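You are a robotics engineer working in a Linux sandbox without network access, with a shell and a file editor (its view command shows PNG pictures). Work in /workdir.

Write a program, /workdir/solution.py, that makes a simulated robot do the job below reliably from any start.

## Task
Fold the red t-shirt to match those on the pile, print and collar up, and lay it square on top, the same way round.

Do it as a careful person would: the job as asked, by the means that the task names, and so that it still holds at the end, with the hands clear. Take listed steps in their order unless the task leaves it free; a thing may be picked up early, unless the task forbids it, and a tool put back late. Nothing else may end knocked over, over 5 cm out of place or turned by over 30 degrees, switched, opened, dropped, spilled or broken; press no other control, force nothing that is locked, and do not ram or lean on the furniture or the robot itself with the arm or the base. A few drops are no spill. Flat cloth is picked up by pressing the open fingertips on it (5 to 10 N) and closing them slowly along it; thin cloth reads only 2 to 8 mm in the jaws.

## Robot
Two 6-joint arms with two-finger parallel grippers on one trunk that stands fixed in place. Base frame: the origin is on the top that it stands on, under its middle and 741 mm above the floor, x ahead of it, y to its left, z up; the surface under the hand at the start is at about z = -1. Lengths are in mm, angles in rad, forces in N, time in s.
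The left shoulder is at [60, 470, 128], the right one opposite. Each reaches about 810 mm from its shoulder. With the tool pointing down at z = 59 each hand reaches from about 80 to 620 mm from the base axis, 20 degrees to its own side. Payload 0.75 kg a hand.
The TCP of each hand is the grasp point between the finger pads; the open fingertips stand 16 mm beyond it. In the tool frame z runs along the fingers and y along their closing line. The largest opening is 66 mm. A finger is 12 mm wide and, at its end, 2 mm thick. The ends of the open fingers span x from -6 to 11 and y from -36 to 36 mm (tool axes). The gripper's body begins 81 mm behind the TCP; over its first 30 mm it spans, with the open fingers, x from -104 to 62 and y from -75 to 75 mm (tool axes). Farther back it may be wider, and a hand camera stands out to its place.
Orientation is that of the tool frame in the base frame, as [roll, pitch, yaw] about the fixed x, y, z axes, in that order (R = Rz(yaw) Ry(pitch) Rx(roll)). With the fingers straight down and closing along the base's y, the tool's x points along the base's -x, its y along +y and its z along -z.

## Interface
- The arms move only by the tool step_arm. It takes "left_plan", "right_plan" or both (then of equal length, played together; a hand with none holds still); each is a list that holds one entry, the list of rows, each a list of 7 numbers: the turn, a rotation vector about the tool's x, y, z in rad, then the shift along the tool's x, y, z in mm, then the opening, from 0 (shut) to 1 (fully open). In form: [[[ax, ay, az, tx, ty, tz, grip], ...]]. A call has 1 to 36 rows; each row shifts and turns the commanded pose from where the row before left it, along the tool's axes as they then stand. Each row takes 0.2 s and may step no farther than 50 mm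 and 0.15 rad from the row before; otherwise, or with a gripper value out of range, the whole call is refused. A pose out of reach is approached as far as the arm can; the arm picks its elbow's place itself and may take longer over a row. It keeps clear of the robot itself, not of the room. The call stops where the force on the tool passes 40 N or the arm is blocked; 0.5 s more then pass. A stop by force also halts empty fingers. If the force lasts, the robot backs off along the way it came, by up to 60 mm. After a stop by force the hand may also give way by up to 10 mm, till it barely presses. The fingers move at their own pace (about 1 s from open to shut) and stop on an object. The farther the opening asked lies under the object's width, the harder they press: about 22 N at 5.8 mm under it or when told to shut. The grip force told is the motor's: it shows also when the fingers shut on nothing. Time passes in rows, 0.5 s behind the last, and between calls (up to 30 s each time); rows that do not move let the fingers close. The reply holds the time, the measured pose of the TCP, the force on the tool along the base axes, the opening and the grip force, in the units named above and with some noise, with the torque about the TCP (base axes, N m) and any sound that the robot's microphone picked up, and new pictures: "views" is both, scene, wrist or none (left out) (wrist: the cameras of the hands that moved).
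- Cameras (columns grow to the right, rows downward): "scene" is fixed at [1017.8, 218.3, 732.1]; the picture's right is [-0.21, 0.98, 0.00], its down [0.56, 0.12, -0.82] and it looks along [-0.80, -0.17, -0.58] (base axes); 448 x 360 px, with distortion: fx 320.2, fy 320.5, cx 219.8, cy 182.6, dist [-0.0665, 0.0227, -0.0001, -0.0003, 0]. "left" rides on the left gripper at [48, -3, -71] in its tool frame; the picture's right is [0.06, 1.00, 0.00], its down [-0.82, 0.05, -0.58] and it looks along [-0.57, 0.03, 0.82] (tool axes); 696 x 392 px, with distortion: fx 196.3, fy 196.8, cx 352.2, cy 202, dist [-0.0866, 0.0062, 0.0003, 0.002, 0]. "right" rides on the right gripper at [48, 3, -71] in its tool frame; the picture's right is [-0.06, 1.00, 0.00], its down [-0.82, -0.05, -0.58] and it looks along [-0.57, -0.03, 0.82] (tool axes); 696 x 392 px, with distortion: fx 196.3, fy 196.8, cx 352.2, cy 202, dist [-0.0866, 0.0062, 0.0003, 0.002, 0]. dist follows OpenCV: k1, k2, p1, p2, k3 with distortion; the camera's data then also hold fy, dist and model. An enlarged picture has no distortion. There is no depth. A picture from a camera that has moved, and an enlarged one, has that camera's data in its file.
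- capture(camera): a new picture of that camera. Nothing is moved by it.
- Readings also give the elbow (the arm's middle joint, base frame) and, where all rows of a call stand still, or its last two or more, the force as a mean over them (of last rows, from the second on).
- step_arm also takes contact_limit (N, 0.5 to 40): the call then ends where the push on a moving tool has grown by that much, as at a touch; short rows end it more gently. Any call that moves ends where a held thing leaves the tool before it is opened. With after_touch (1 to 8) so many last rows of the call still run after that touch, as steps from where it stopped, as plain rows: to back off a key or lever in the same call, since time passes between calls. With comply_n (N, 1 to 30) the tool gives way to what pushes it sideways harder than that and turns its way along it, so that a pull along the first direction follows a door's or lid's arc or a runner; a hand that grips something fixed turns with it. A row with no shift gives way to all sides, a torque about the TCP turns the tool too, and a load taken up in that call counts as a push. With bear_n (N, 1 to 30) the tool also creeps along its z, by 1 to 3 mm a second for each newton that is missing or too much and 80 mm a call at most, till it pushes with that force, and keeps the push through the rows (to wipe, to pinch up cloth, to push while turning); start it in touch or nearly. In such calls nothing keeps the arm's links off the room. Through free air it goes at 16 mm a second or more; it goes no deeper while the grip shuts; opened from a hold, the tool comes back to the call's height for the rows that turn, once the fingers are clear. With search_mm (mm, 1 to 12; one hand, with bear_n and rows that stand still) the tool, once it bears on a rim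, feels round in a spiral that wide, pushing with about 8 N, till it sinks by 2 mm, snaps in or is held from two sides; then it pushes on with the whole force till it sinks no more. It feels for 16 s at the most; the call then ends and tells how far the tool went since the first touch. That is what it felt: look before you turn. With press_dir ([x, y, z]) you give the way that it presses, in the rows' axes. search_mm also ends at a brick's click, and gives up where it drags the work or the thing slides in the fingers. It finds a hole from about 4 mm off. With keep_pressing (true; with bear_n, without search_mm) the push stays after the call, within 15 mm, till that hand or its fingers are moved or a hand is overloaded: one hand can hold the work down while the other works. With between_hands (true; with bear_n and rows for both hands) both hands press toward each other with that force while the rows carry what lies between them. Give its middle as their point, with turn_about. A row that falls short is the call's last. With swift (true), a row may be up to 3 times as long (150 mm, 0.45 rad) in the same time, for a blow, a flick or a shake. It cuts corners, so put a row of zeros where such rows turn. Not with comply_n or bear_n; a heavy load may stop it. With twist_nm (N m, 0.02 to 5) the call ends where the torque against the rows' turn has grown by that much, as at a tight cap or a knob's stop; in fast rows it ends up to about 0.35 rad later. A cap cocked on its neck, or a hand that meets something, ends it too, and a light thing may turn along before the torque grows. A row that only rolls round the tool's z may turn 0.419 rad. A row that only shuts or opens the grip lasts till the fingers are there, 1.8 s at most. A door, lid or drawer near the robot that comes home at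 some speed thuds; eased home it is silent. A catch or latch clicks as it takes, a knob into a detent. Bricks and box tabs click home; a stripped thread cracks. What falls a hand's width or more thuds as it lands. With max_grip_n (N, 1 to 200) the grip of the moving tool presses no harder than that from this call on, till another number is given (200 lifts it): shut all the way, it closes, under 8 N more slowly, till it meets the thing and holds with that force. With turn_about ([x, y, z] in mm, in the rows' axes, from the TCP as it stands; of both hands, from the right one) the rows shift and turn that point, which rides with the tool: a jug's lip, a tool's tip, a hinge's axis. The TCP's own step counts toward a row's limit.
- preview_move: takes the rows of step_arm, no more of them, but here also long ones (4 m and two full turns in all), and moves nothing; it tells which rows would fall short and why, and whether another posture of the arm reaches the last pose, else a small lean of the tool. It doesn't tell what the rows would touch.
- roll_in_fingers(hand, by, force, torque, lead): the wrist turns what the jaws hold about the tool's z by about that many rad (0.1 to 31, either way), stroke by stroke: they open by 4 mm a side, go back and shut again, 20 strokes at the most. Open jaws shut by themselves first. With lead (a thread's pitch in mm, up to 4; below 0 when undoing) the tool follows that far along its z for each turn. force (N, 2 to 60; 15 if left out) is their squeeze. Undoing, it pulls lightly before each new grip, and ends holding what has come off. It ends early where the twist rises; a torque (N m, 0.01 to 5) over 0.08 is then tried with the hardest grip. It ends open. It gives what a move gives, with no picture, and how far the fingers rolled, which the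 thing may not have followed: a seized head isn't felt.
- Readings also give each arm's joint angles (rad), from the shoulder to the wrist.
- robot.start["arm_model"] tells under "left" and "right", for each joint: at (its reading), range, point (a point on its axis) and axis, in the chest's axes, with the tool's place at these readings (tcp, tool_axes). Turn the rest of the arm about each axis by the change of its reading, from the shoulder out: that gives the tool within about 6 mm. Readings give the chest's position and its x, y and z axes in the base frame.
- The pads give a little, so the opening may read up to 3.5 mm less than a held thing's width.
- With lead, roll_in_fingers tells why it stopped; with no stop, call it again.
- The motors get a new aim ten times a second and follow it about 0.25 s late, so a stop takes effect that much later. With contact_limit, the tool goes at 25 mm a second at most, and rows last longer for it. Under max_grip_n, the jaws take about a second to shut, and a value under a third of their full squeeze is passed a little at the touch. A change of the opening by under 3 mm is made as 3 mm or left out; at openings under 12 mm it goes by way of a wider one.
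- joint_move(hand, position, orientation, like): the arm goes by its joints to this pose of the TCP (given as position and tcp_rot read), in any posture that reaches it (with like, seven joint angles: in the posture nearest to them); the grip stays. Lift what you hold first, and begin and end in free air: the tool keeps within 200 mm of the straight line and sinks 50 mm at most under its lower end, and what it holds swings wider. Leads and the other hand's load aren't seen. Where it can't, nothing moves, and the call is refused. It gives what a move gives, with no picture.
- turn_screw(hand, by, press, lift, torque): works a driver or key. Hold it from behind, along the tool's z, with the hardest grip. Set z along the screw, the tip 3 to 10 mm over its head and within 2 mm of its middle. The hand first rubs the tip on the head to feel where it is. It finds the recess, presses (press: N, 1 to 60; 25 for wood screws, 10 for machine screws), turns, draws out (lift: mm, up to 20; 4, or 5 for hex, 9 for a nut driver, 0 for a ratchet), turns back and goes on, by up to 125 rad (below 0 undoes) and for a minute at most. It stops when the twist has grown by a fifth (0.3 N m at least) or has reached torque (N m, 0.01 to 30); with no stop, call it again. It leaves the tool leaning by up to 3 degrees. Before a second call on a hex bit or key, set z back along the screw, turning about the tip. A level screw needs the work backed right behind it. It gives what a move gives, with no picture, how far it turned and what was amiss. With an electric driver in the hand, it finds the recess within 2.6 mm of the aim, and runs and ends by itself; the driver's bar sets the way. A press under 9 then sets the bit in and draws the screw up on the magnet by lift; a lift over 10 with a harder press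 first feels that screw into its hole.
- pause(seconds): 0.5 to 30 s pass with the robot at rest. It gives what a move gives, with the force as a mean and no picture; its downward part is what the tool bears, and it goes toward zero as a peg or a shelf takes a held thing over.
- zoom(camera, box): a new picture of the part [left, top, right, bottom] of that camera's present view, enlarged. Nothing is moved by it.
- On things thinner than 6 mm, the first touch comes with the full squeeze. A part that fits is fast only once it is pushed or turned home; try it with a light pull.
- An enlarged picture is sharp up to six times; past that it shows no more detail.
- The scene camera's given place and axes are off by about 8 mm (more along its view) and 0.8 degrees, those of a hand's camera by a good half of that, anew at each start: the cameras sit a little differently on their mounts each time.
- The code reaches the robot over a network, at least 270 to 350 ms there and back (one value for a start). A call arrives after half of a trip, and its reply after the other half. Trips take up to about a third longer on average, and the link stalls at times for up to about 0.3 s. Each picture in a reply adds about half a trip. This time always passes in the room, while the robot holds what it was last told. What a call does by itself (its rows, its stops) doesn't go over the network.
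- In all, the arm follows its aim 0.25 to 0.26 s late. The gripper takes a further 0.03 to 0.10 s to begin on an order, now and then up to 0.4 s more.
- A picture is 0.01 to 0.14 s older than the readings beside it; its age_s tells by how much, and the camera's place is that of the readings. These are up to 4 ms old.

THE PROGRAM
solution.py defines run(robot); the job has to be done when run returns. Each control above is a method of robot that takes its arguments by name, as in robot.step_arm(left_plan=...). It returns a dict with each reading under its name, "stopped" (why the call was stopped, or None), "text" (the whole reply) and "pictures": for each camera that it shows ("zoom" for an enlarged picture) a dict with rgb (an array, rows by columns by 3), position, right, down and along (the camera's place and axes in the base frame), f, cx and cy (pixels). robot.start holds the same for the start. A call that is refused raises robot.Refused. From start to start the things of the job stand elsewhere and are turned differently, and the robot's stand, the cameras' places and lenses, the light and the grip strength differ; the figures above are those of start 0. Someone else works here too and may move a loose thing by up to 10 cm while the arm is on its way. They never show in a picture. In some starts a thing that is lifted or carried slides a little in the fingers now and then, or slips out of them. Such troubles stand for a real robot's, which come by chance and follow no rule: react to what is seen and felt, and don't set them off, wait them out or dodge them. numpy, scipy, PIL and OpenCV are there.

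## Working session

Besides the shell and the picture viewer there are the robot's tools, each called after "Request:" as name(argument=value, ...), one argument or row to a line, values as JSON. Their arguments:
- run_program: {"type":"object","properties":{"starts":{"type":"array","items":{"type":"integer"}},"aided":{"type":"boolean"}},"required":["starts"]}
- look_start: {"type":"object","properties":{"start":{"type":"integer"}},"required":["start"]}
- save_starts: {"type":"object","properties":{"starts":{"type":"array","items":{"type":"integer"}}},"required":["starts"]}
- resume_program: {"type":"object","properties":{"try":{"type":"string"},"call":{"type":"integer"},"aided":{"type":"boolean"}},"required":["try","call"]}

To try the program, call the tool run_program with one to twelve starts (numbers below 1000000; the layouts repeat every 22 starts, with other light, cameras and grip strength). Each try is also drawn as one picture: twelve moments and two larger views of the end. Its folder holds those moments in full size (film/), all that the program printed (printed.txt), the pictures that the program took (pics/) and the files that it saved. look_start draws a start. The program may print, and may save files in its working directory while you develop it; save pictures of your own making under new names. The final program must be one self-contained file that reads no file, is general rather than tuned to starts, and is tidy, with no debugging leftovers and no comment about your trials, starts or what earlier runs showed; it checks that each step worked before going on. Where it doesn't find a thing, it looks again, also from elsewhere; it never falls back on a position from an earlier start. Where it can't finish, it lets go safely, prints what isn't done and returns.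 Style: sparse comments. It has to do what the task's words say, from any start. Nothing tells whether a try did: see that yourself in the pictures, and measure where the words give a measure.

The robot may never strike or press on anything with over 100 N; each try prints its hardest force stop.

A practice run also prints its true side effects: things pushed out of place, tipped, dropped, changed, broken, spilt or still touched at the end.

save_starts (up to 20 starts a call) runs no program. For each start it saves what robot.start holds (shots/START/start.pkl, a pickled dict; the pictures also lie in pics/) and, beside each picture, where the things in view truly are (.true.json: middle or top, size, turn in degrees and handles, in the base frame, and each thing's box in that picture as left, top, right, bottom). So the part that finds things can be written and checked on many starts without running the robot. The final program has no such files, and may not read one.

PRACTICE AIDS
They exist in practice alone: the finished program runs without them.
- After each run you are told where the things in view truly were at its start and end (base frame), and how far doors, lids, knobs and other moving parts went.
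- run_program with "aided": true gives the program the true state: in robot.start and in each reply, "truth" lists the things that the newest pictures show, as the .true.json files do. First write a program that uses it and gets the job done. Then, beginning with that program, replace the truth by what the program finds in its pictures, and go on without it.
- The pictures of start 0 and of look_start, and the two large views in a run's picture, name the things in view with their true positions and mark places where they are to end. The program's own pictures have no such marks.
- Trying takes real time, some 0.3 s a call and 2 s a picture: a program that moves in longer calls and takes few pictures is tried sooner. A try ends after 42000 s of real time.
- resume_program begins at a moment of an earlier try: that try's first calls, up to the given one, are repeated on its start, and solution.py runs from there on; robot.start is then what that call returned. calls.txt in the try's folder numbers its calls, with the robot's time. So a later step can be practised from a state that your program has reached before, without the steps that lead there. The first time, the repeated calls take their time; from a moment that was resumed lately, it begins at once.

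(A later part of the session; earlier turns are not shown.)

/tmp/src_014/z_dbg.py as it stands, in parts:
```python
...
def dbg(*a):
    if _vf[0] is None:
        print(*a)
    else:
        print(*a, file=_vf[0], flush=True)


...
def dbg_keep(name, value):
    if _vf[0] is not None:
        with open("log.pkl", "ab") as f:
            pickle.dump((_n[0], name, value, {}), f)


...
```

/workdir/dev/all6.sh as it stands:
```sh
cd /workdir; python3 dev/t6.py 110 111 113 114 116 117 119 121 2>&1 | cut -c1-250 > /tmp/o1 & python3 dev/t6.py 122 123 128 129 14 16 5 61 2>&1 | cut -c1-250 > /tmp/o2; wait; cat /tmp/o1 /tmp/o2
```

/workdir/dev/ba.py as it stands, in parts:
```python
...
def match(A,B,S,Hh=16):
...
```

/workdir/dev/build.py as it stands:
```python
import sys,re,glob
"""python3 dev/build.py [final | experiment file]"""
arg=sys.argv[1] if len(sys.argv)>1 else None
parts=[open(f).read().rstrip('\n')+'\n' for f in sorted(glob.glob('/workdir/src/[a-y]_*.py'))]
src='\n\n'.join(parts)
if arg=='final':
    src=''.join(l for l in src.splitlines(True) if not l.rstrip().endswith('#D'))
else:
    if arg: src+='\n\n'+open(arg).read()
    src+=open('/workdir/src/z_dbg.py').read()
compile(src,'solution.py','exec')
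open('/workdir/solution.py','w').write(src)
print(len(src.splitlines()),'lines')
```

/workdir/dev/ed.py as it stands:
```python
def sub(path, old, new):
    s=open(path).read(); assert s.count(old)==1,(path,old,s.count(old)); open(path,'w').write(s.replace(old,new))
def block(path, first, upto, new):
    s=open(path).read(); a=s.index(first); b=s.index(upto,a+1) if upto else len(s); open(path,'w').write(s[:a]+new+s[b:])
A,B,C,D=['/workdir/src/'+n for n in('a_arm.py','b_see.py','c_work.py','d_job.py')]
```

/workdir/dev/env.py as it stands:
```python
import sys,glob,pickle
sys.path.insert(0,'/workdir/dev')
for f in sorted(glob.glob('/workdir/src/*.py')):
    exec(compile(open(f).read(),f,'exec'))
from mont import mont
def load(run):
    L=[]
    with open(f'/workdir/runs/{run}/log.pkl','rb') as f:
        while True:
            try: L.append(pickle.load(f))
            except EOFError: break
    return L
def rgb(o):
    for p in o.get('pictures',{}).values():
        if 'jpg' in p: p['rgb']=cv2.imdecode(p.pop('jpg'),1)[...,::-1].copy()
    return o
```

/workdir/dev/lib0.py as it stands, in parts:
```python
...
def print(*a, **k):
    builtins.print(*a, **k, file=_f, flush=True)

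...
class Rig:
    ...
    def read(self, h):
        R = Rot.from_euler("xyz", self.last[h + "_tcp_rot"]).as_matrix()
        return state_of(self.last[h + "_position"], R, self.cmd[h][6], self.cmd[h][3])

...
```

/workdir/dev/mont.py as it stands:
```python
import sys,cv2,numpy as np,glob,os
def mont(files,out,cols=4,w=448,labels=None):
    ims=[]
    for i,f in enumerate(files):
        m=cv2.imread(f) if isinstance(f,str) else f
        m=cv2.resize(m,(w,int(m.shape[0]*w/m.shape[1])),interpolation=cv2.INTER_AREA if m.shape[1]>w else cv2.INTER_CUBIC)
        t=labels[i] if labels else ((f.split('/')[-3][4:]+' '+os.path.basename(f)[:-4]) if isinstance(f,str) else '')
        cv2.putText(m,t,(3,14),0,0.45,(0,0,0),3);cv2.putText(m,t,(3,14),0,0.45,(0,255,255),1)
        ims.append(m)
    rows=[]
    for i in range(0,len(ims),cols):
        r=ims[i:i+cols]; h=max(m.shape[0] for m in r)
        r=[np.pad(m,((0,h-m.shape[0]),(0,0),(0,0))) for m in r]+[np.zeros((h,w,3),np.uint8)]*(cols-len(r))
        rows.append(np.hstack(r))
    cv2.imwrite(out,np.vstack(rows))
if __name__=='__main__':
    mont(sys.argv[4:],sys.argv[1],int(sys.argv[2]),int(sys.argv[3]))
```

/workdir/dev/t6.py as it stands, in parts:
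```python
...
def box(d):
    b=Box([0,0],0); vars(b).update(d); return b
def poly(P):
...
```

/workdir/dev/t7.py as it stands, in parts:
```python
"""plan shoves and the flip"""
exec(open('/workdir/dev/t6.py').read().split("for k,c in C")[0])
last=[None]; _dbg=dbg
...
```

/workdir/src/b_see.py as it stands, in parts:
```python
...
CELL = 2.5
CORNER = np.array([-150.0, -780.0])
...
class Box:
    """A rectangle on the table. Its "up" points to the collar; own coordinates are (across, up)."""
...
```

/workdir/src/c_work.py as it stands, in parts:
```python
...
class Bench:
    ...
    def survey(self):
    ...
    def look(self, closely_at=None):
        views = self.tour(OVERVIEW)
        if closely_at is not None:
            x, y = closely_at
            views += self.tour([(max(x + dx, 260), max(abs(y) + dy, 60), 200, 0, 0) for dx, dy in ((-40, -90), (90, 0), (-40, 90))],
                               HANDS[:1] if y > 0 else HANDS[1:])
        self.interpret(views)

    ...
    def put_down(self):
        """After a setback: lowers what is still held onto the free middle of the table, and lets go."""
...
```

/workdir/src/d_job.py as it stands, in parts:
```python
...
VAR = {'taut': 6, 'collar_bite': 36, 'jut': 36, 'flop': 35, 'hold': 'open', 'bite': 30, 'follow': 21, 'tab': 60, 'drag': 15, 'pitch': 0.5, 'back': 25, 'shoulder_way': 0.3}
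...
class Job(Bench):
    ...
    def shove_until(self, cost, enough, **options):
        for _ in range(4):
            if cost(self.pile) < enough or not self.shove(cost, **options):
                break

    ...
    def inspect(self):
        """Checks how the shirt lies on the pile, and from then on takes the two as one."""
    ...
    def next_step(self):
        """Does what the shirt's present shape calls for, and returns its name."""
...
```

```bash
cd /workdir && cat > /tmp/p.py <<'EOF'
exec(open('/workdir/dev/ed.py').read())
sub('/workdir/dev/t6.py',"b=Box([0,0],0); vars(b).update(d); return b","b=Box([0,0],0); b.print=np.zeros(2); vars(b).update(d); return b")
EOF
python3 /tmp/p.py; sh dev/all6.sh
```

```text
##### 110 [289. 250.] ([202, -60], -25, 3) ([180, -22], -25, 390, 13) ([645, -390], 102, 6, 90) 300 657 shake spread turnUP turnDOWN again side half stack [289. 250.] 169 0 0 157.5 9
##### 111 [ 267. -225.] ([218, 98], 25, 6) ([165, 30], 25, 390, 26) ([645, 390], -102, 6, 90) 300 657 push SHAKE-FAILS spread turnUP turnDOWN again side half stack push [ 297. -222.] -2 28 9 155.5 10
##### 113 [394. 347.] ([202, 15], -25, 0) ([165, -15], -25, 390, 7) ([652, -390], 102, 6, 95) 300 660 shake spread turnUP turnDOWN again side half push stack push [173. 220.] -159 0 1 181.1 11
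##### 114 [318. 112.] ([180, -68], -20, 4) ([158, -22], -25, 360, 9) ([622, -420], 98, 10, 90) 300 663 push shake spread turnUP turnDOWN again side half stack push [304. 262.] 180 27 1 181.7 11
##### 116 [192. 261.] ([165, -82], -15, 8) ([172, -8], -25, 330, 4) ([585, -398], 94, 73, 60) 290 627 shake spread turnUP turnDOWN again side half push stack [169. 242.] -159 9 31 169.3 11
##### 117 [355. 222.] ([202, -52], -25, 2) ([165, -15], -25, 390, 7) ([615, -428], 94, 15, 95) 300 657 push shake spread turnUP turnDOWN again side half push stack push [339. 220.] -188 0 24 190.3 13
##### 119 [ 212. -262.] ([322, -135], 25, 1) ([165, 15], 25, 390, 7) ([645, 390], -102, 6, 90) 300 657 shake spread turnUP turnDOWN again side half push push stack push push [ 282. -206.] -9 4 15 199.5 14
##### 121 [322. 454.] ([202, 15], -25, 0) ([165, -15], -25, 390, 7) ([645, -390], 102, 6, 90) 300 657 shake spread turnUP turnDOWN again side half push stack push [310. 244.] 174 0 2 184.9 12
##### 122 [352. 446.] ([202, 15], -25, 0) ([165, -15], -25, 390, 7) ([645, -390], 102, 7, 90) 300 657 shake spread turnUP turnDOWN again side half push stack push [325. 238.] 170 0 1 183.7 12
##### 123 [ 199. -198.] ([202, 52], 25, 3) ([165, 22], 25, 390, 7) ([645, 390], -102, 6, 90) 300 657 push shake spread turnUP turnDOWN again side half push stack push [ 320. -201.] -9 12 5 189.2 12
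##### 128 [295. 276.] ([218, -60], -25, 3) ([165, -22], -25, 390, 8) ([630, -412], 98, 7, 90) 300 659 shake spread turnUP turnDOWN again side half push stack push [304. 217.] -177 0 9 189.4 12
##### 129 [276. 197.] ([165, -75], -15, 6) ([180, -22], -30, 330, 7) ([600, -435], 98, 42, 70) 300 669 push shake spread turnUP turnDOWN again side half push stack push [278. 227.] -175 0 19 189.6 12
##### 14 [225. 198.] ([142, -60], -10, 7) ([158, -22], -25, 330, 8) ([510, -345], 86, 125, 75) 245 573 push shake spread turnUP turnDOWN again side half stack push [291. 278.] 166 30 1 177.7 11
##### 16 [351. 289.] ([202, -30], -25, 1) ([165, -15], -25, 390, 8) ([615, -428], 94, 15, 95) 300 657 shake spread turnUP turnDOWN again side half push stack push [330. 232.] 166 0 1 179.1 11
##### 5 [261. 221.] ([180, -82], -20, 6) ([172, -30], -30, 360, 13) ([608, -435], 98, 27, 80) 300 671 push shake spread turnUP turnDOWN again side half stack [263. 236.] -180 0 17 166.2 11
##### 61 [334. 327.] ([180, -22], -20, 2) ([158, -15], -20, 360, 6) ([555, -405], 86, 73, 90) 255 637 shake spread turnUP turnDOWN again side half push stack push [304. 242.] 167 0 1 184.9 13
```

```bash
cd /workdir && cat > dev/e5.py <<'EOF'
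def experiment(robot):
    VAR.update(VARS.get(int(os.getcwd().split('start')[-1]), {}))
    j = Job(robot)
    j.survey()
    dbg_keep("floor", (j.floor, vars(j.pile)))
    done = []
    for k in range(11):
        try:
            what = j.next_step()
        except Setback as e:
            what = "!" + str(e)[:40]; dbg("SETBACK", e)
            j.put_down()
        done.append(what)
        if what == "stack":
            try:
                j.inspect()
                j.shove_until(j.misplacement, 32, both_ways=False)
            except Setback as e:
                done.append("!" + str(e))
            break
        j.look()
        if len(done) - len(set(done)) > 2 or time.time() - _t0 > 4200: break
    print(*done, j.arms.reply["t"])
a, b, c = {'bite': 30, 'follow': 21}, {'bite': 24, 'follow': 18}, {'bite': 38, 'follow': 15}
p, q, r = {'pitch': 0.5, 'back': 25}, {'pitch': 0.6, 'back': 0}, {'pitch': 0.3, 'back': 25}
VARS = {330: a | p, 331: b | q, 333: c | r, 334: a | q, 336: b | r, 337: c | p, 339: a | r, 341: b | p, 342: c | q, 344: a | p | {'tab': 50}, 346: a | q | {'tab': 50}, 347: c | q | {'tab': 50}}
EOF
python3 dev/build.py dev/e5.py; cp -r src /tmp/src_015
```

```text
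1531 lines
```

Request:
run_program(
  starts=[330,331,333,334,336,337,339,341,342,344,346,347],
  aided=true,
)

```text
start 330: the program ran to its end; ended at 335 s after 80 calls; force stops 0; side effects: none; picture: runs/015_start330/film.png
truly, at the start (base frame, mm): red t-shirt middle [428.0, -251.0, 26.0], its own corners (two of the hem, then the upper outer ends) [[504.0, -277.0, -2.0], [441.0, -223.0, 1.0], [446.0, -167.0, -3.0], [477.0, -344.0, -3.0]], the middle of its top edge [331.0, -220.0, 5.0], 18% lying open; folded red t-shirt middle [290.0, 248.0, 27.0], turned 80.0 degrees; folded red t-shirt middle [281.0, 252.0, 6.0], turned 77.0 degrees
truly, at the end (base frame, mm): red t-shirt middle [404.0, -114.0, 8.0], its own corners (two of the hem, then the upper outer ends) [[148.0, -180.0, -2.0], [340.0, 52.0, -2.0], [607.0, -37.0, 7.0], [444.0, -320.0, 8.0]], the middle of its top edge [392.0, -80.0, 30.0], 51% lying open; folded red t-shirt middle [290.0, 248.0, 27.0], turned 80.0 degrees; folded red t-shirt middle [281.0, 252.0, 6.0], turned 77.0 degrees
shake spread turn shake shake draw spread 334.8
real 2609 s

start 331: the program ran to its end; ended at 364 s after 89 calls; force stops 0; side effects: none; picture: runs/015_start331/film.png
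truly, at the start (base frame, mm): red t-shirt middle [323.0, -238.0, 25.0], its own corners (two of the hem, then the upper outer ends) [[398.0, -266.0, -3.0], [337.0, -210.0, 0.0], [344.0, -154.0, -3.0], [369.0, -332.0, -3.0]], the middle of its top edge [227.0, -203.0, 5.0], 18% lying open; folded red t-shirt middle [181.0, 214.0, 27.0], turned 102.0 degrees; folded red t-shirt middle [170.0, 204.0, 6.0], turned 99.0 degrees
truly, at the end (base frame, mm): red t-shirt middle [214.0, 238.0, 51.0], its own corners (two of the hem, then the upper outer ends) [[253.0, 231.0, 46.0], [113.0, 254.0, 38.0], [151.0, 256.0, 58.0], [297.0, 126.0, 5.0]], the middle of its top edge [114.0, 202.0, 39.0], 30% lying open; folded red t-shirt middle [195.0, 210.0, 27.0], turned 107.0 degrees; folded red t-shirt middle [188.0, 197.0, 6.0], turned 105.0 degrees
shake spread turn side half stack 363.5
real 2658 s

start 333: the program ran to its end; ended at 370 s after 89 calls; force stops 0; side effects: none; picture: runs/015_start333/film.png
truly, at the start (base frame, mm): red t-shirt middle [319.0, -258.0, 22.0], its own corners (two of the hem, then the upper outer ends) [[399.0, -271.0, -7.0], [328.0, -229.0, -4.0], [323.0, -172.0, -7.0], [383.0, -342.0, -7.0]], the middle of its top edge [219.0, -244.0, 1.0], 18% lying open; folded red t-shirt middle [402.0, 345.0, 23.0], turned 113.0 degrees; folded red t-shirt middle [394.0, 337.0, 2.0], turned 111.0 degrees
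truly, at the end (base frame, mm): red t-shirt middle [422.0, 343.0, 48.0], its own corners (two of the hem, then the upper outer ends) [[355.0, 320.0, 39.0], [328.0, 361.0, 43.0], [389.0, 343.0, 39.0], [448.0, 256.0, 37.0]], the middle of its top edge [322.0, 295.0, 35.0], 27% lying open; folded red t-shirt middle [416.0, 346.0, 23.0], turned 118.0 degrees; folded red t-shirt middle [412.0, 336.0, 2.0], turned 115.0 degrees
shake spread turn side half stack 369.3
real 2658 s

start 334: the program ran to its end; ended at 366 s after 89 calls; force stops 0; side effects: none; picture: runs/015_start334/film.png
truly, at the start (base frame, mm): red t-shirt middle [364.0, -283.0, 26.0], its own corners (two of the hem, then the upper outer ends) [[437.0, -317.0, -3.0], [380.0, -256.0, 0.0], [391.0, -201.0, -3.0], [403.0, -380.0, -3.0]], the middle of its top edge [271.0, -241.0, 5.0], 18% lying open; folded red t-shirt middle [322.0, 112.0, 27.0], turned 86.0 degrees
truly, at the end (base frame, mm): red t-shirt middle [336.0, 125.0, 52.0], its own corners (two of the hem, then the upper outer ends) [[258.0, 107.0, 55.0], [244.0, 165.0, 48.0], [309.0, 144.0, 51.0], [311.0, 87.0, 51.0]], the middle of its top edge [232.0, 103.0, 39.0], 25% lying open; folded red t-shirt middle [336.0, 117.0, 27.0], turned 97.0 degrees; folded red t-shirt middle [326.0, 124.0, 6.0], turned 95.0 degrees
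shake spread turn side half stack 365.1
real 2720 s

start 336: the program ran to its end; ended at 344 s after 79 calls; force stops 0; side effects: js pile was pushed out of place; picture: runs/015_start336/film.png
truly, at the start (base frame, mm): red t-shirt middle [352.0, -207.0, 22.0], its own corners (two of the hem, then the upper outer ends) [[432.0, -218.0, -6.0], [360.0, -177.0, -3.0], [354.0, -120.0, -7.0], [418.0, -289.0, -7.0]], the middle of its top edge [251.0, -195.0, 2.0], 18% lying open; folded red t-shirt middle [243.0, 210.0, 24.0], turned 118.0 degrees; folded red t-shirt middle [236.0, 201.0, 3.0], turned 116.0 degrees
truly, at the end (base frame, mm): red t-shirt middle [307.0, -101.0, 0.0], its own corners (two of the hem, then the upper outer ends) [[409.0, -343.0, 13.0], [538.0, -34.0, 9.0], [276.0, 107.0, 25.0], [138.0, -255.0, 1.0]], the middle of its top edge [134.0, -13.0, -2.0], 74% lying open; folded red t-shirt middle [343.0, 245.0, 24.0], turned 100.0 degrees; folded red t-shirt middle [333.0, 234.0, 3.0], turned 97.0 degrees
shake spread turn shake shake spread 343.7
real 2627 s

start 337: the program ran to its end; ended at 343 s after 84 calls; force stops 2, the hardest at 50 N; side effects: js pile was pushed out of place; picture: runs/015_start337/film.png
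truly, at the start (base frame, mm): red t-shirt middle [287.0, -250.0, 28.0], its own corners (two of the hem, then the upper outer ends) [[351.0, -298.0, 0.0], [308.0, -228.0, 3.0], [331.0, -175.0, 0.0], [304.0, -353.0, 0.0]], the middle of its top edge [205.0, -190.0, 8.0], 18% lying open; folded red t-shirt middle [306.0, 176.0, 30.0], turned 107.0 degrees; folded red t-shirt middle [296.0, 164.0, 9.0], turned 105.0 degrees
truly, at the end (base frame, mm): red t-shirt middle [275.0, 247.0, 55.0], its own corners (two of the hem, then the upper outer ends) [[199.0, 243.0, 61.0], [200.0, 276.0, 49.0], [273.0, 310.0, 49.0], [223.0, 261.0, 68.0]], the middle of its top edge [175.0, 248.0, 41.0], 25% lying open; folded red t-shirt middle [275.0, 261.0, 9.0], turned 86.0 degrees; folded red t-shirt middle [274.0, 252.0, 30.0], turned 92.0 degrees
shake spread turn side half stack !a move ended early: stopped in row 6 (left hand): the force on the tool passed its limit at 40 N (the readings are from after the stop); the commanded pose is now the measured one 342.6
real 2620 s

start 339: the program ran to its end; ended at 168 s after 41 calls; force stops 3, the hardest at 96 N; side effects: none; picture: runs/015_start339/film.png
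truly, at the start (base frame, mm): red t-shirt middle [117.0, 153.0, 26.0], its own corners (two of the hem, then the upper outer ends) [[39.0, 171.0, -2.0], [107.0, 124.0, 1.0], [108.0, 67.0, -3.0], [59.0, 241.0, -3.0]], the middle of its top edge [217.0, 132.0, 5.0], 18% lying open; folded red t-shirt middle [219.0, -259.0, 27.0], turned -104.0 degrees; folded red t-shirt middle [229.0, -260.0, 6.0], turned -106.0 degrees
truly, at the end (base frame, mm): red t-shirt middle [420.0, 190.0, 2.0], its own corners (two of the hem, then the upper outer ends) [[572.0, 392.0, 18.0], [338.0, 474.0, 2.0], [200.0, 161.0, -3.0], [484.0, 42.0, 1.0]], the middle of its top edge [380.0, -22.0, -2.0], 80% lying open; folded red t-shirt middle [219.0, -259.0, 27.0], turned -104.0 degrees; folded red t-shirt middle [229.0, -260.0, 6.0], turned -106.0 degrees
CRASH <run_path>.Setback: a move ended early: stopped in row 3 (left hand): the force on the tool passed its limit at 40 N (the readings are from after the stop); the commanded pose is now the measured one
real 1571 s

start 341: the program ran to its end; ended at 334 s after 71 calls; force stops 0; side effects: none; picture: runs/015_start341/film.png
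truly, at the start (base frame, mm): red t-shirt middle [294.0, -264.0, 25.0], its own corners (two of the hem, then the upper outer ends) [[374.0, -263.0, -3.0], [297.0, -233.0, 0.0], [283.0, -178.0, -4.0], [370.0, -336.0, -4.0]], the middle of its top edge [192.0, -266.0, 4.0], 18% lying open; folded red t-shirt middle [288.0, 246.0, 26.0], turned 92.0 degrees; folded red t-shirt middle [279.0, 244.0, 5.0], turned 89.0 degrees
truly, at the end (base frame, mm): red t-shirt middle [423.0, -208.0, -4.0], its own corners (two of the hem, then the upper outer ends) [[567.0, -426.0, -59.0], [334.0, -466.0, -2.0], [204.0, -129.0, -1.0], [460.0, -117.0, 7.0]], the middle of its top edge [396.0, -1.0, -3.0], 73% lying open; folded red t-shirt middle [288.0, 246.0, 26.0], turned 92.0 degrees; folded red t-shirt middle [279.0, 244.0, 5.0], turned 89.0 degrees
shake spread turn shake shake turn 333.1
real 2608 s

start 342: the program ran to its end; ended at 417 s after 105 calls; force stops 0; side effects: none; picture: runs/015_start342/film.png
truly, at the start (base frame, mm): red t-shirt middle [346.0, -324.0, 24.0], its own corners (two of the hem, then the upper outer ends) [[418.0, -359.0, -4.0], [362.0, -298.0, -1.0], [374.0, -242.0, -5.0], [383.0, -422.0, -5.0]], the middle of its top edge [253.0, -281.0, 3.0], 18% lying open; folded red t-shirt middle [349.0, 142.0, 25.0], turned 87.0 degrees; folded red t-shirt middle [340.0, 141.0, 4.0], turned 85.0 degrees
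truly, at the end (base frame, mm): red t-shirt middle [352.0, 139.0, 53.0], its own corners (two of the hem, then the upper outer ends) [[251.0, 104.0, 47.0], [256.0, 205.0, 44.0], [332.0, 233.0, 58.0], [336.0, 143.0, 51.0]], the middle of its top edge [255.0, 151.0, 38.0], 25% lying open; folded red t-shirt middle [356.0, 141.0, 25.0], turned 93.0 degrees; folded red t-shirt middle [345.0, 143.0, 4.0], turned 90.0 degrees
draw shake spread turn side half stack 416.9
real 2755 s

start 344: the program ran to its end; ended at 425 s after 105 calls; force stops 0; side effects: none; picture: runs/015_start344/film.png
truly, at the start (base frame, mm): red t-shirt middle [228.0, -171.0, 24.0], its own corners (two of the hem, then the upper outer ends) [[307.0, -158.0, -4.0], [227.0, -140.0, -1.0], [205.0, -87.0, -5.0], [314.0, -230.0, -5.0]], the middle of its top edge [127.0, -188.0, 3.0], 18% lying open; folded red t-shirt middle [230.0, 196.0, 25.0], turned 60.0 degrees; folded red t-shirt middle [220.0, 193.0, 4.0], turned 57.0 degrees
truly, at the end (base frame, mm): red t-shirt middle [263.0, 214.0, 51.0], its own corners (two of the hem, then the upper outer ends) [[261.0, 265.0, 40.0], [187.0, 344.0, 31.0], [300.0, 285.0, 56.0], [206.0, 101.0, 7.0]], the middle of its top edge [143.0, 267.0, 37.0], 30% lying open; folded red t-shirt middle [240.0, 201.0, 25.0], turned 65.0 degrees; folded red t-shirt middle [233.0, 206.0, 4.0], turned 64.0 degrees
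shake spread turn side half stack 424.5
real 2780 s

start 346: the program ran to its end; ended at 338 s after 78 calls; force stops 0; side effects: none; picture: runs/015_start346/film.png
truly, at the start (base frame, mm): red t-shirt middle [402.0, -170.0, 24.0], its own corners (two of the hem, then the upper outer ends) [[480.0, -190.0, -4.0], [413.0, -141.0, -1.0], [414.0, -84.0, -5.0], [457.0, -259.0, -5.0]], the middle of its top edge [303.0, -145.0, 4.0], 17% lying open; folded red t-shirt middle [349.0, 289.0, 25.0], turned 67.0 degrees; folded red t-shirt middle [339.0, 286.0, 5.0], turned 64.0 degrees
truly, at the end (base frame, mm): red t-shirt middle [385.0, -99.0, 2.0], its own corners (two of the hem, then the upper outer ends) [[106.0, -154.0, 2.0], [284.0, 135.0, -4.0], [600.0, 28.0, -41.0], [387.0, -362.0, 8.0]], the middle of its top edge [387.0, -82.0, 6.0], 64% lying open; folded red t-shirt middle [349.0, 289.0, 25.0], turned 67.0 degrees; folded red t-shirt middle [339.0, 286.0, 5.0], turned 64.0 degrees
shake spread turn draw draw shake shake 337.7
real 2664 s

start 347: the program ran to its end; ended at 363 s after 89 calls; force stops 0; side effects: none; picture: runs/015_start347/film.png
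truly, at the start (base frame, mm): red t-shirt middle [269.0, -83.0, 24.0], its own corners (two of the hem, then the upper outer ends) [[330.0, -135.0, -4.0], [292.0, -62.0, -1.0], [317.0, -11.0, -5.0], [280.0, -187.0, -5.0]], the middle of its top edge [191.0, -18.0, 3.0], 18% lying open; folded red t-shirt middle [337.0, 330.0, 25.0], turned 67.0 degrees; folded red t-shirt middle [327.0, 330.0, 4.0], turned 64.0 degrees
truly, at the end (base frame, mm): red t-shirt middle [329.0, 313.0, 49.0], its own corners (two of the hem, then the upper outer ends) [[241.0, 325.0, 43.0], [265.0, 430.0, 45.0], [326.0, 379.0, 41.0], [302.0, 226.0, 48.0]], the middle of its top edge [223.0, 354.0, 37.0], 29% lying open; folded red t-shirt middle [327.0, 316.0, 25.0], turned 71.0 degrees; folded red t-shirt middle [320.0, 327.0, 4.0], turned 69.0 degrees
shake spread turn side half stack 362.5
real 2646 s
```

```bash
cd /workdir; cat dev/looks.py dev/pics.py dev/tr.py; PAT=end python3 dev/looks.py 015 4 480 331 333 334 337 342 344 347
```

```text
"""python3 dev/looks.py run cols width starts.. : all look mosaics after the survey"""
exec(open('/workdir/dev/env.py').read())
ims=[];labs=[]
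pat=os.environ.get('PAT','look')
for s in sys.argv[4:]:
    d=f'/workdir/runs/{int(sys.argv[1]):03d}_start{s}'
    import re
    m=re.search(r'pile \[ *[-\d.]+ +([-\d.]+)',open(d+'/verbose.txt').read()); mir=float(m[1])<0
    for f in sorted(glob.glob(d+'/m*.jpg'))[int(os.environ.get('FROM',1)):]:
        if not re.search(pat,os.path.basename(f)): continue
        im=cv2.imread(f); ims.append(im[130:630,190:750] if not mir else im[130:630,500:1060]); labs.append(f'{s} {os.path.basename(f)[1:-4]}')
mont(ims,'/workdir/pics/a.png',int(sys.argv[2]),int(sys.argv[3]),labs)
"""python3 dev/pics.py cols width run_start:call:cam[,call:cam..] ..."""
exec(open('/workdir/dev/env.py').read())
ims=[];labs=[]
for a in sys.argv[3:]:
    r,rest=a.split(':',1); run,s=r.split('_')
    L={n:o for n,w,k,o in load(f'{int(run):03d}_start{s}') if o}
    for it in rest.split(','):
        n,c=it[:-1],it[-1]; n=int(n)
        if n<0: n=max(L)+1+n
        c={'s':'scene','l':'left','r':'right','z':'zoom'}[c]
        o=rgb(L[n])
        if c not in o['pictures']: continue
        im=o['pictures'][c]['rgb'][...,::-1].copy()
        if c=='scene': im=cv2.resize(im[40:292],(696,392),interpolation=cv2.INTER_CUBIC)
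        if c=='zoom': im=cv2.resize(im,(696,392))
        ims.append(im); labs.append(f'{s} {n}{c[0]}')
mont(ims,'/workdir/pics/a.png',int(sys.argv[1]),int(sys.argv[2]),labs)
"""python3 dev/tr.py run starts : true corners at each stage"""
exec(open('/workdir/dev/env.py').read())
import re
I=lambda a:str(np.round(a).astype(int).tolist()).replace(' ','')
for s in sys.argv[2:]:
    r=f'{int(sys.argv[1]):03d}_start{s}'; L=load(r); txt=open(f'runs/{r}/verbose.txt').read()
    who={int(m[1]):m[2] for m in re.finditer(r'^\[(\d+)\] (\S+)',txt,re.M)}
    stage={}; cur=''; goal=None; G={}
    for l in txt.splitlines():
        w=l.split()[0] if l.split() else ''
        if w in('shake_out','spread_out','turn_over','fold_side','fold_in_half','stack'): cur=w
        if w=='turn_over':
            m=re.search(r'\[ *([-\d.]+) +([-\d.]+) *\] ([-\d.]+)',l); a=np.radians(float(m[3])); goal=Flank([float(m[1]),float(m[2])],a,-np.sign(a))
        m=re.match(r'\[(\d+)\]',l)
        if m: stage[int(m[1])]=cur; G[int(m[1])]=goal
    looks={int(m[1]) for m in re.finditer(r'^look (\d+)',txt,re.M)}
    print('==',s); pile=None; seen=set()
    for n,w,k,o in L:
        T=o.get('truth',[]) if o else []
        P=[t for t in T if 'fold' in t['name']]
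        if P: p=max(P,key=lambda t:t['centre'][2]); pile=Box(p['centre'][:2],np.radians(p['yaw']+90)); pz=p['centre'][2]+10.5
        t=[t for t in T if t['name']=='red t-shirt']
        if not t or G.get(n) is None or stage[n] not in os.environ.get('ST','turn_over fold_side fold_in_half stack'): continue
        if not (n in looks and stage[n] not in seen or stage[n] in os.environ.get('ALL','-') and 'carry' in who[n]): continue
        if n in looks: seen={stage[n]}
        t=t[0]; pts=np.array(t['own_corners']+[t['neck']])
        f=pile if stage[n]=='stack' else G[n]; z0=pz if stage[n]=='stack' else pz-42
        print(n,stage[n][:9],*[I([*f.own(p[:2]),p[2]-z0]) for p in pts],'top',round(t['top_z']-z0),*([I(f.own(np.array(t['corners'])[:,:2]))] if stage[n] in('stack','fold_in_half') else []))
```

View /workdir/pics/a.png

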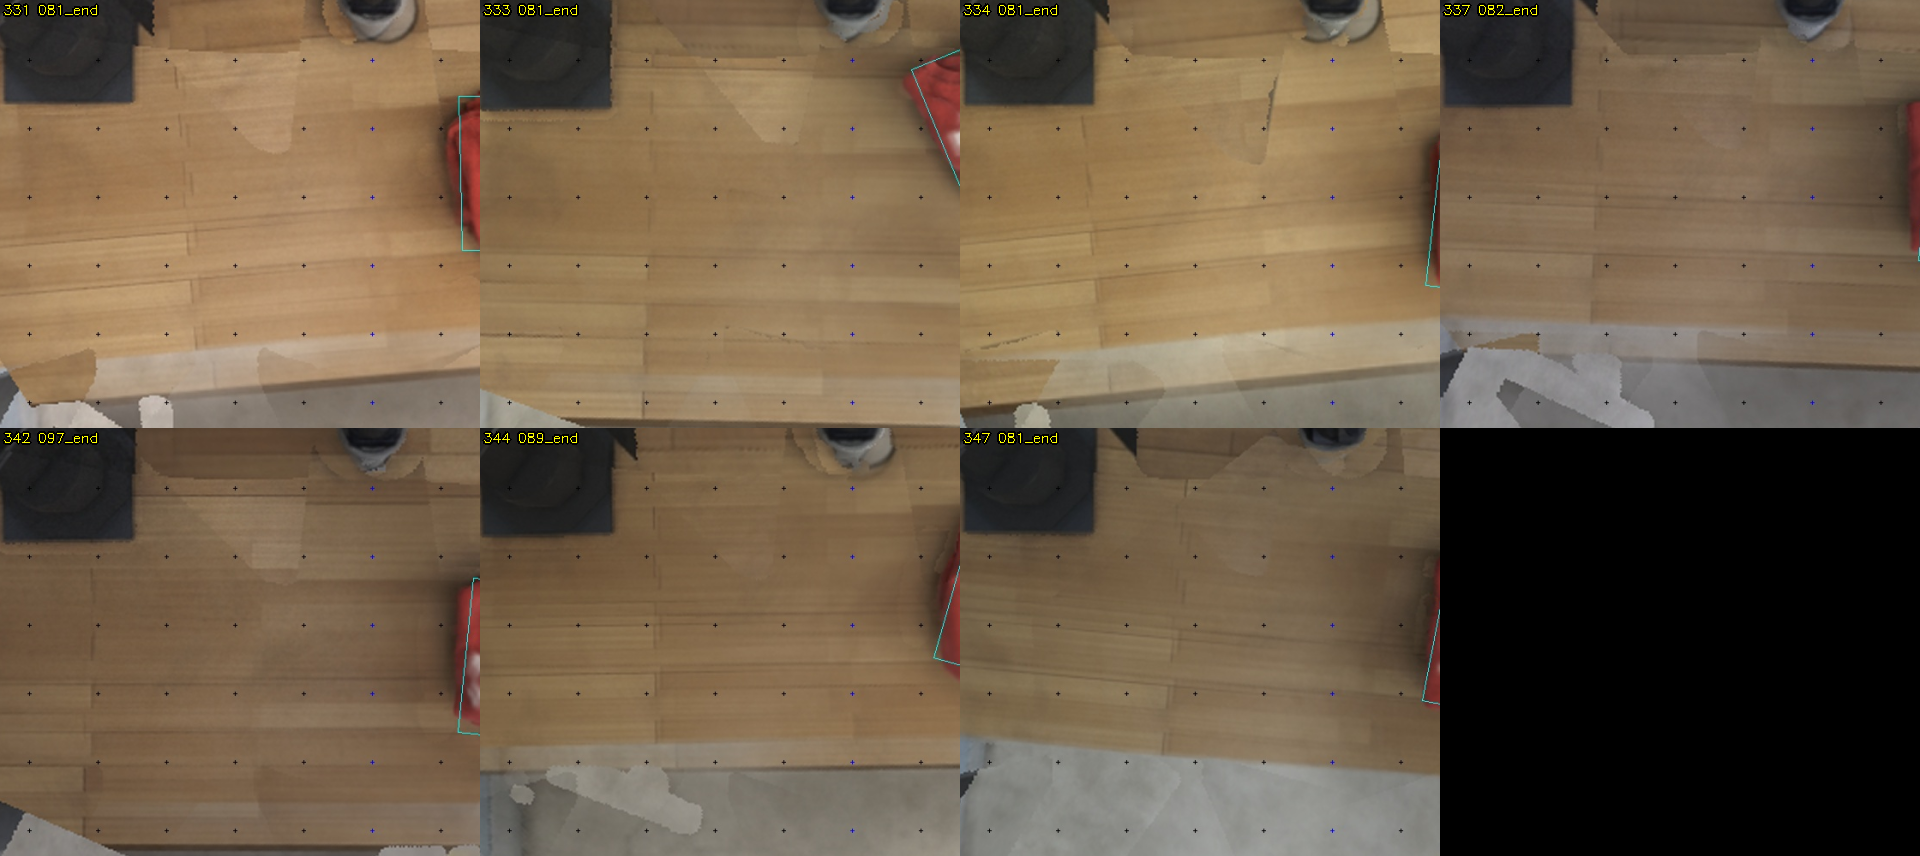

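```bash
cd /workdir && cat > dev/ends.py <<'EOF'
"""python3 dev/ends.py run cols width starts.. : packet before the stack and the pile after it"""
exec(open('/workdir/dev/env.py').read())
import re
ims=[];labs=[]
def crop(f,c,r=170):
    im=cv2.copyMakeBorder(cv2.imread(f),200,200,200,200,cv2.BORDER_CONSTANT); i,j=((np.array(c)-CORNER)/CELL*2).astype(int)+200; k=int(r/CELL*2)
    return im[i-k:i+k,j-k:j+k]
for s in sys.argv[4:]:
    d=f'/workdir/runs/{int(sys.argv[1]):03d}_start{s}'; txt=open(d+'/verbose.txt').read()
    n=None
    for l in txt.splitlines():
        m=re.match(r'look (\d+) .*pile \[ *([-\d.]+) +([-\d.]+)',l)
        if m: n,p=int(m[1]),(float(m[2]),float(m[3]))
        m=re.match(r'stack \[ *([-\d.]+) +([-\d.]+)',l)
        if m and not os.environ.get('NOP'): ims.append(crop(f'{d}/m{n:03d}_look.jpg',(float(m[1]),float(m[2])))); labs.append(f'{s} {n}')
        if l.startswith('TOP'): ims.append(crop(f'{d}/m{n:03d}_end.jpg',p)); labs.append(f'{s} {n} end'); print(s,l)
mont(ims,'/workdir/pics/a.png',int(sys.argv[2]),int(sys.argv[3]),labs)
EOF
python3 dev/ends.py 015 6 320 331 333 334 337 342 344 347; python3 dev/tr.py 015 331 333 334 337 342 344 347
```

```text
331 TOP [ 16. -15.] 216 218 14.0 66.0 [23. 45.] 38.0
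333 TOP [-5. -3.] 196 217 5.0 72.0 [-17.  31.] 13.0
334 TOP [-0.  7.] 183 208 8.0 76.0 [-10.  37.] 20.0
337 TOP [-27.  12.] 191 214 7.0 74.0 [-30.  49.] 28.0
342 TOP [-8.  7.] 194 192 3.0 82.0 [-24.  34.] 18.0
344 TOP [2. 6.] 213 218 8.0 68.0 [ 6. 40.] 17.0
347 TOP [-4.  1.] 210 221 5.0 70.0 [-14.  33.] 15.0
== 331
50 turn_over [-120,14,30] [-296,-8,2] [-357,346,2] [-185,378,8] [-172,453,2] top 42
58 fold_side [-155,12,28] [-232,9,20] [-172,371,32] [-191,374,6] [-176,447,2] top 40
68 fold_in_h [-153,283,16] [-206,277,14] [-207,326,10] [-87,316,16] [-171,260,36] top 56 [[-69,248],[-74,462],[-256,465],[-257,256]]
81 stack [3,-62,8] [66,65,0] [56,27,20] [-111,-73,-32] [16,79,2] top 58 [[-57,-148],[140,-86],[73,118],[-117,70]]
== 333
42 turn_over [-141,7,16] [-272,-22,2] [-358,328,2] [-199,376,16] [-183,441,2] top 34
50 fold_side [-173,8,14] [-219,-2,20] [-178,363,24] [-189,383,8] [-162,441,2] top 42
60 fold_in_h [-175,285,8] [-219,269,10] [-181,319,12] [-75,346,8] [-158,245,2] top 52 [[-50,269],[-68,472],[-257,459],[-251,236]]
81 stack [7,66,6] [55,71,10] [11,26,6] [-94,14,4] [0,106,2] top 46 [[-101,-110],[91,-110],[81,115],[-116,101]]
== 334
50 turn_over [-140,11,16] [-296,-14,2] [-380,342,2] [-204,398,8] [-176,450,2] top 32
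58 fold_side [-164,16,16] [-231,8,18] [-141,361,20] [-194,403,8] [-165,452,2] top 44
68 fold_in_h [-150,292,14] [-212,281,8] [-179,340,14] [-112,335,12] [-177,261,2] top 46 [[-66,265],[-59,479],[-247,477],[-251,261]]
81 stack [1,77,18] [61,84,10] [31,22,14] [-24,27,14] [1,103,2] top 42 [[110,-103],[85,115],[-90,97],[-81,-114]]
== 337
50 turn_over [-132,23,22] [-307,-3,2] [-341,347,2] [-183,388,14] [-178,454,2] top 34
59 fold_side [-167,23,22] [-227,6,20] [-189,355,32] [-212,382,8] [-205,448,2] top 50
69 fold_in_h [-191,263,12] [-227,247,8] [-253,322,8] [-206,278,24] [-189,228,6] top 42 [[-81,250],[-110,451],[-301,428],[-259,200]]
82 stack [-6,75,20] [27,73,8] [58,-1,8] [11,51,28] [-1,99,0] top 40 [[-110,-100],[84,-112],[68,123],[-112,106]]
== 342
58 turn_over [-144,19,14] [-307,4,2] [-354,346,2] [-194,387,12] [-194,444,8] top 40
66 fold_side [-173,23,14] [-273,16,24] [-182,365,22] [-208,384,10] [-211,444,6] top 48
76 fold_in_h [-166,274,6] [-247,263,12] [-259,345,20] [-186,346,20] [-205,265,18] top 52 [[-83,266],[-72,464],[-259,459],[-290,267]]
97 stack [-32,105,12] [68,96,8] [94,20,22] [5,19,16] [15,99,2] top 46 [[82,-100],[108,88],[-109,92],[-109,-93]]
== 344
51 turn_over [-141,7,22] [-275,-16,12] [-327,342,6] [-169,369,8] [-170,444,2] top 38
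59 fold_side [-163,10,22] [-236,-5,18] [-199,373,28] [-169,370,6] [-177,442,2] top 46
68 fold_in_h [-169,213,12] [-235,197,14] [-246,334,10] [-54,350,2] [-179,198,4] top 56 [[-61,397],[-257,408],[-270,194],[-60,201]]
89 stack [67,8,4] [110,108,-4] [103,-19,18] [-106,-11,-28] [20,115,2] top 50 [[121,-91],[120,107],[-93,106],[-85,-123]]
== 347
42 turn_over [-136,9,14] [-302,-6,2] [-340,356,2] [-185,374,14] [-185,455,4] top 36
50 fold_side [-166,7,12] [-258,4,24] [-235,377,26] [-204,369,10] [-202,450,4] top 40
60 fold_in_h [-176,265,8] [-277,251,10] [-246,322,6] [-107,352,18] [-198,239,2] top 46 [[-83,266],[-101,467],[-301,445],[-304,250]]
81 stack [-22,85,8] [86,97,10] [58,22,4] [-93,-6,12] [0,111,2] top 40 [[-95,-117],[108,-99],[115,97],[-116,97]]
```

View /workdir/pics/a.png

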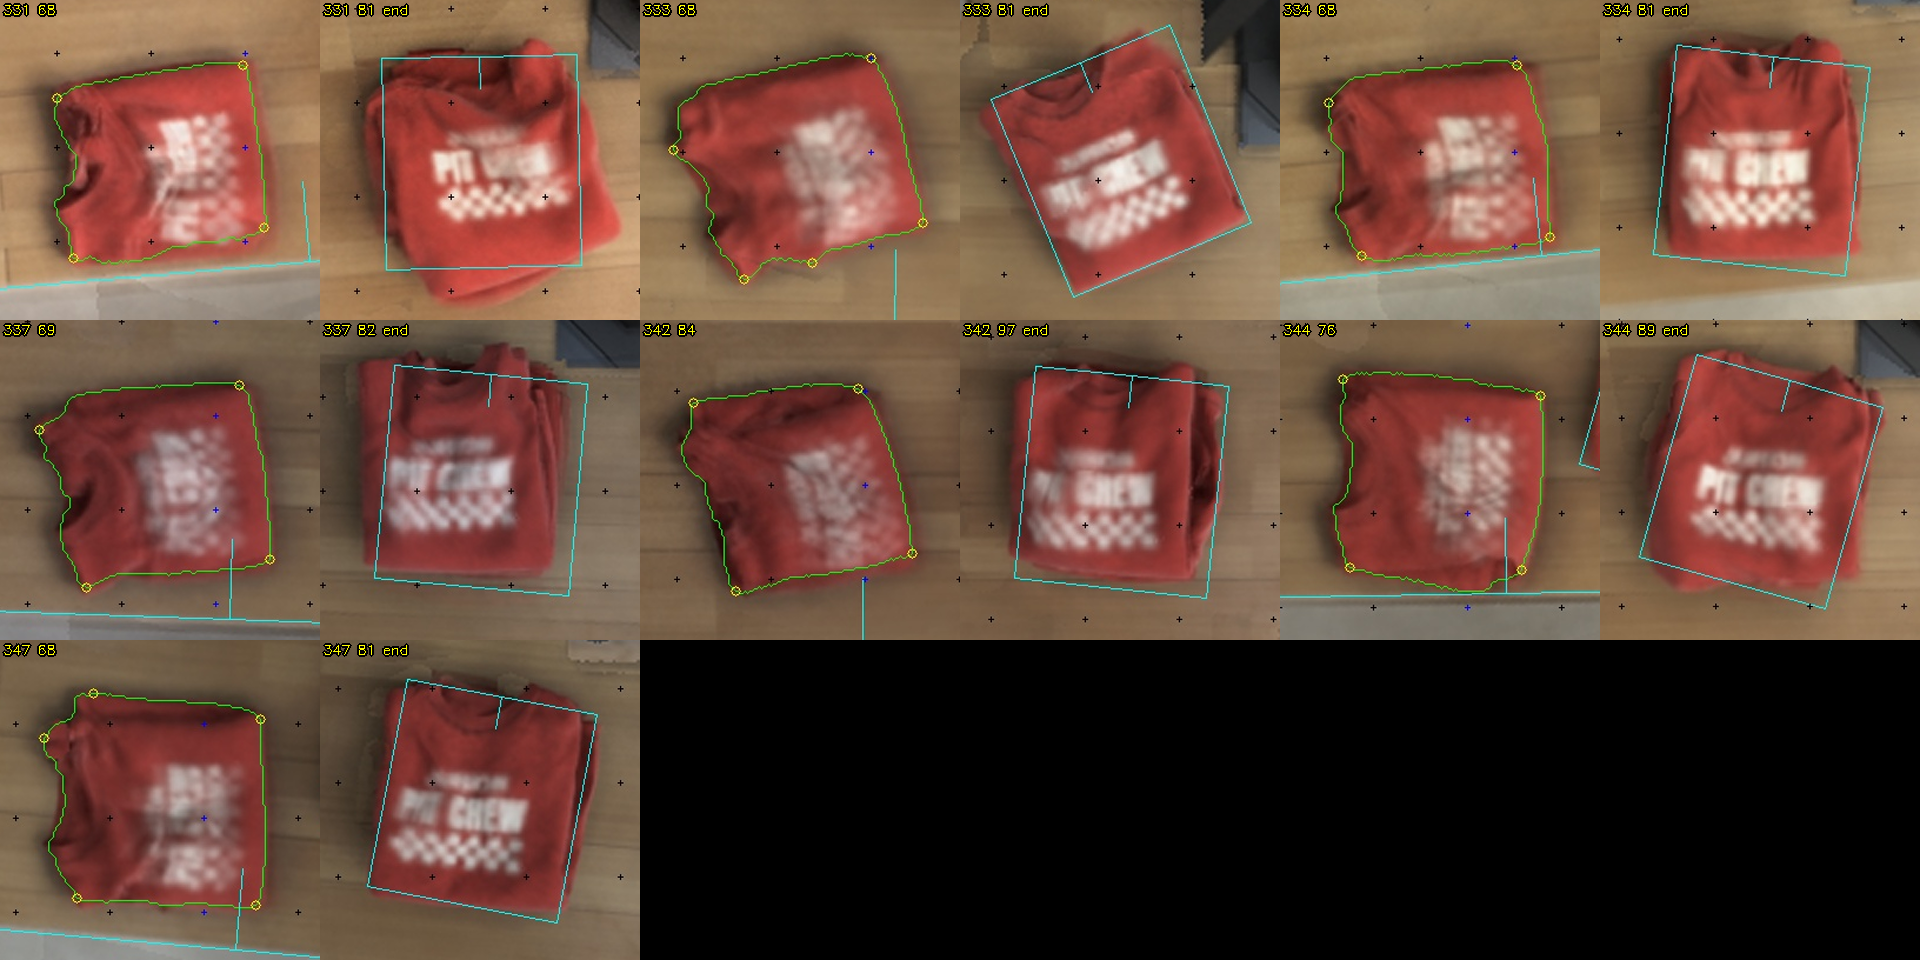

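```bash
cd /workdir && python3 dev/looks.py 015 6 320 330 336 341 346 339
```

```text
(no output)
```

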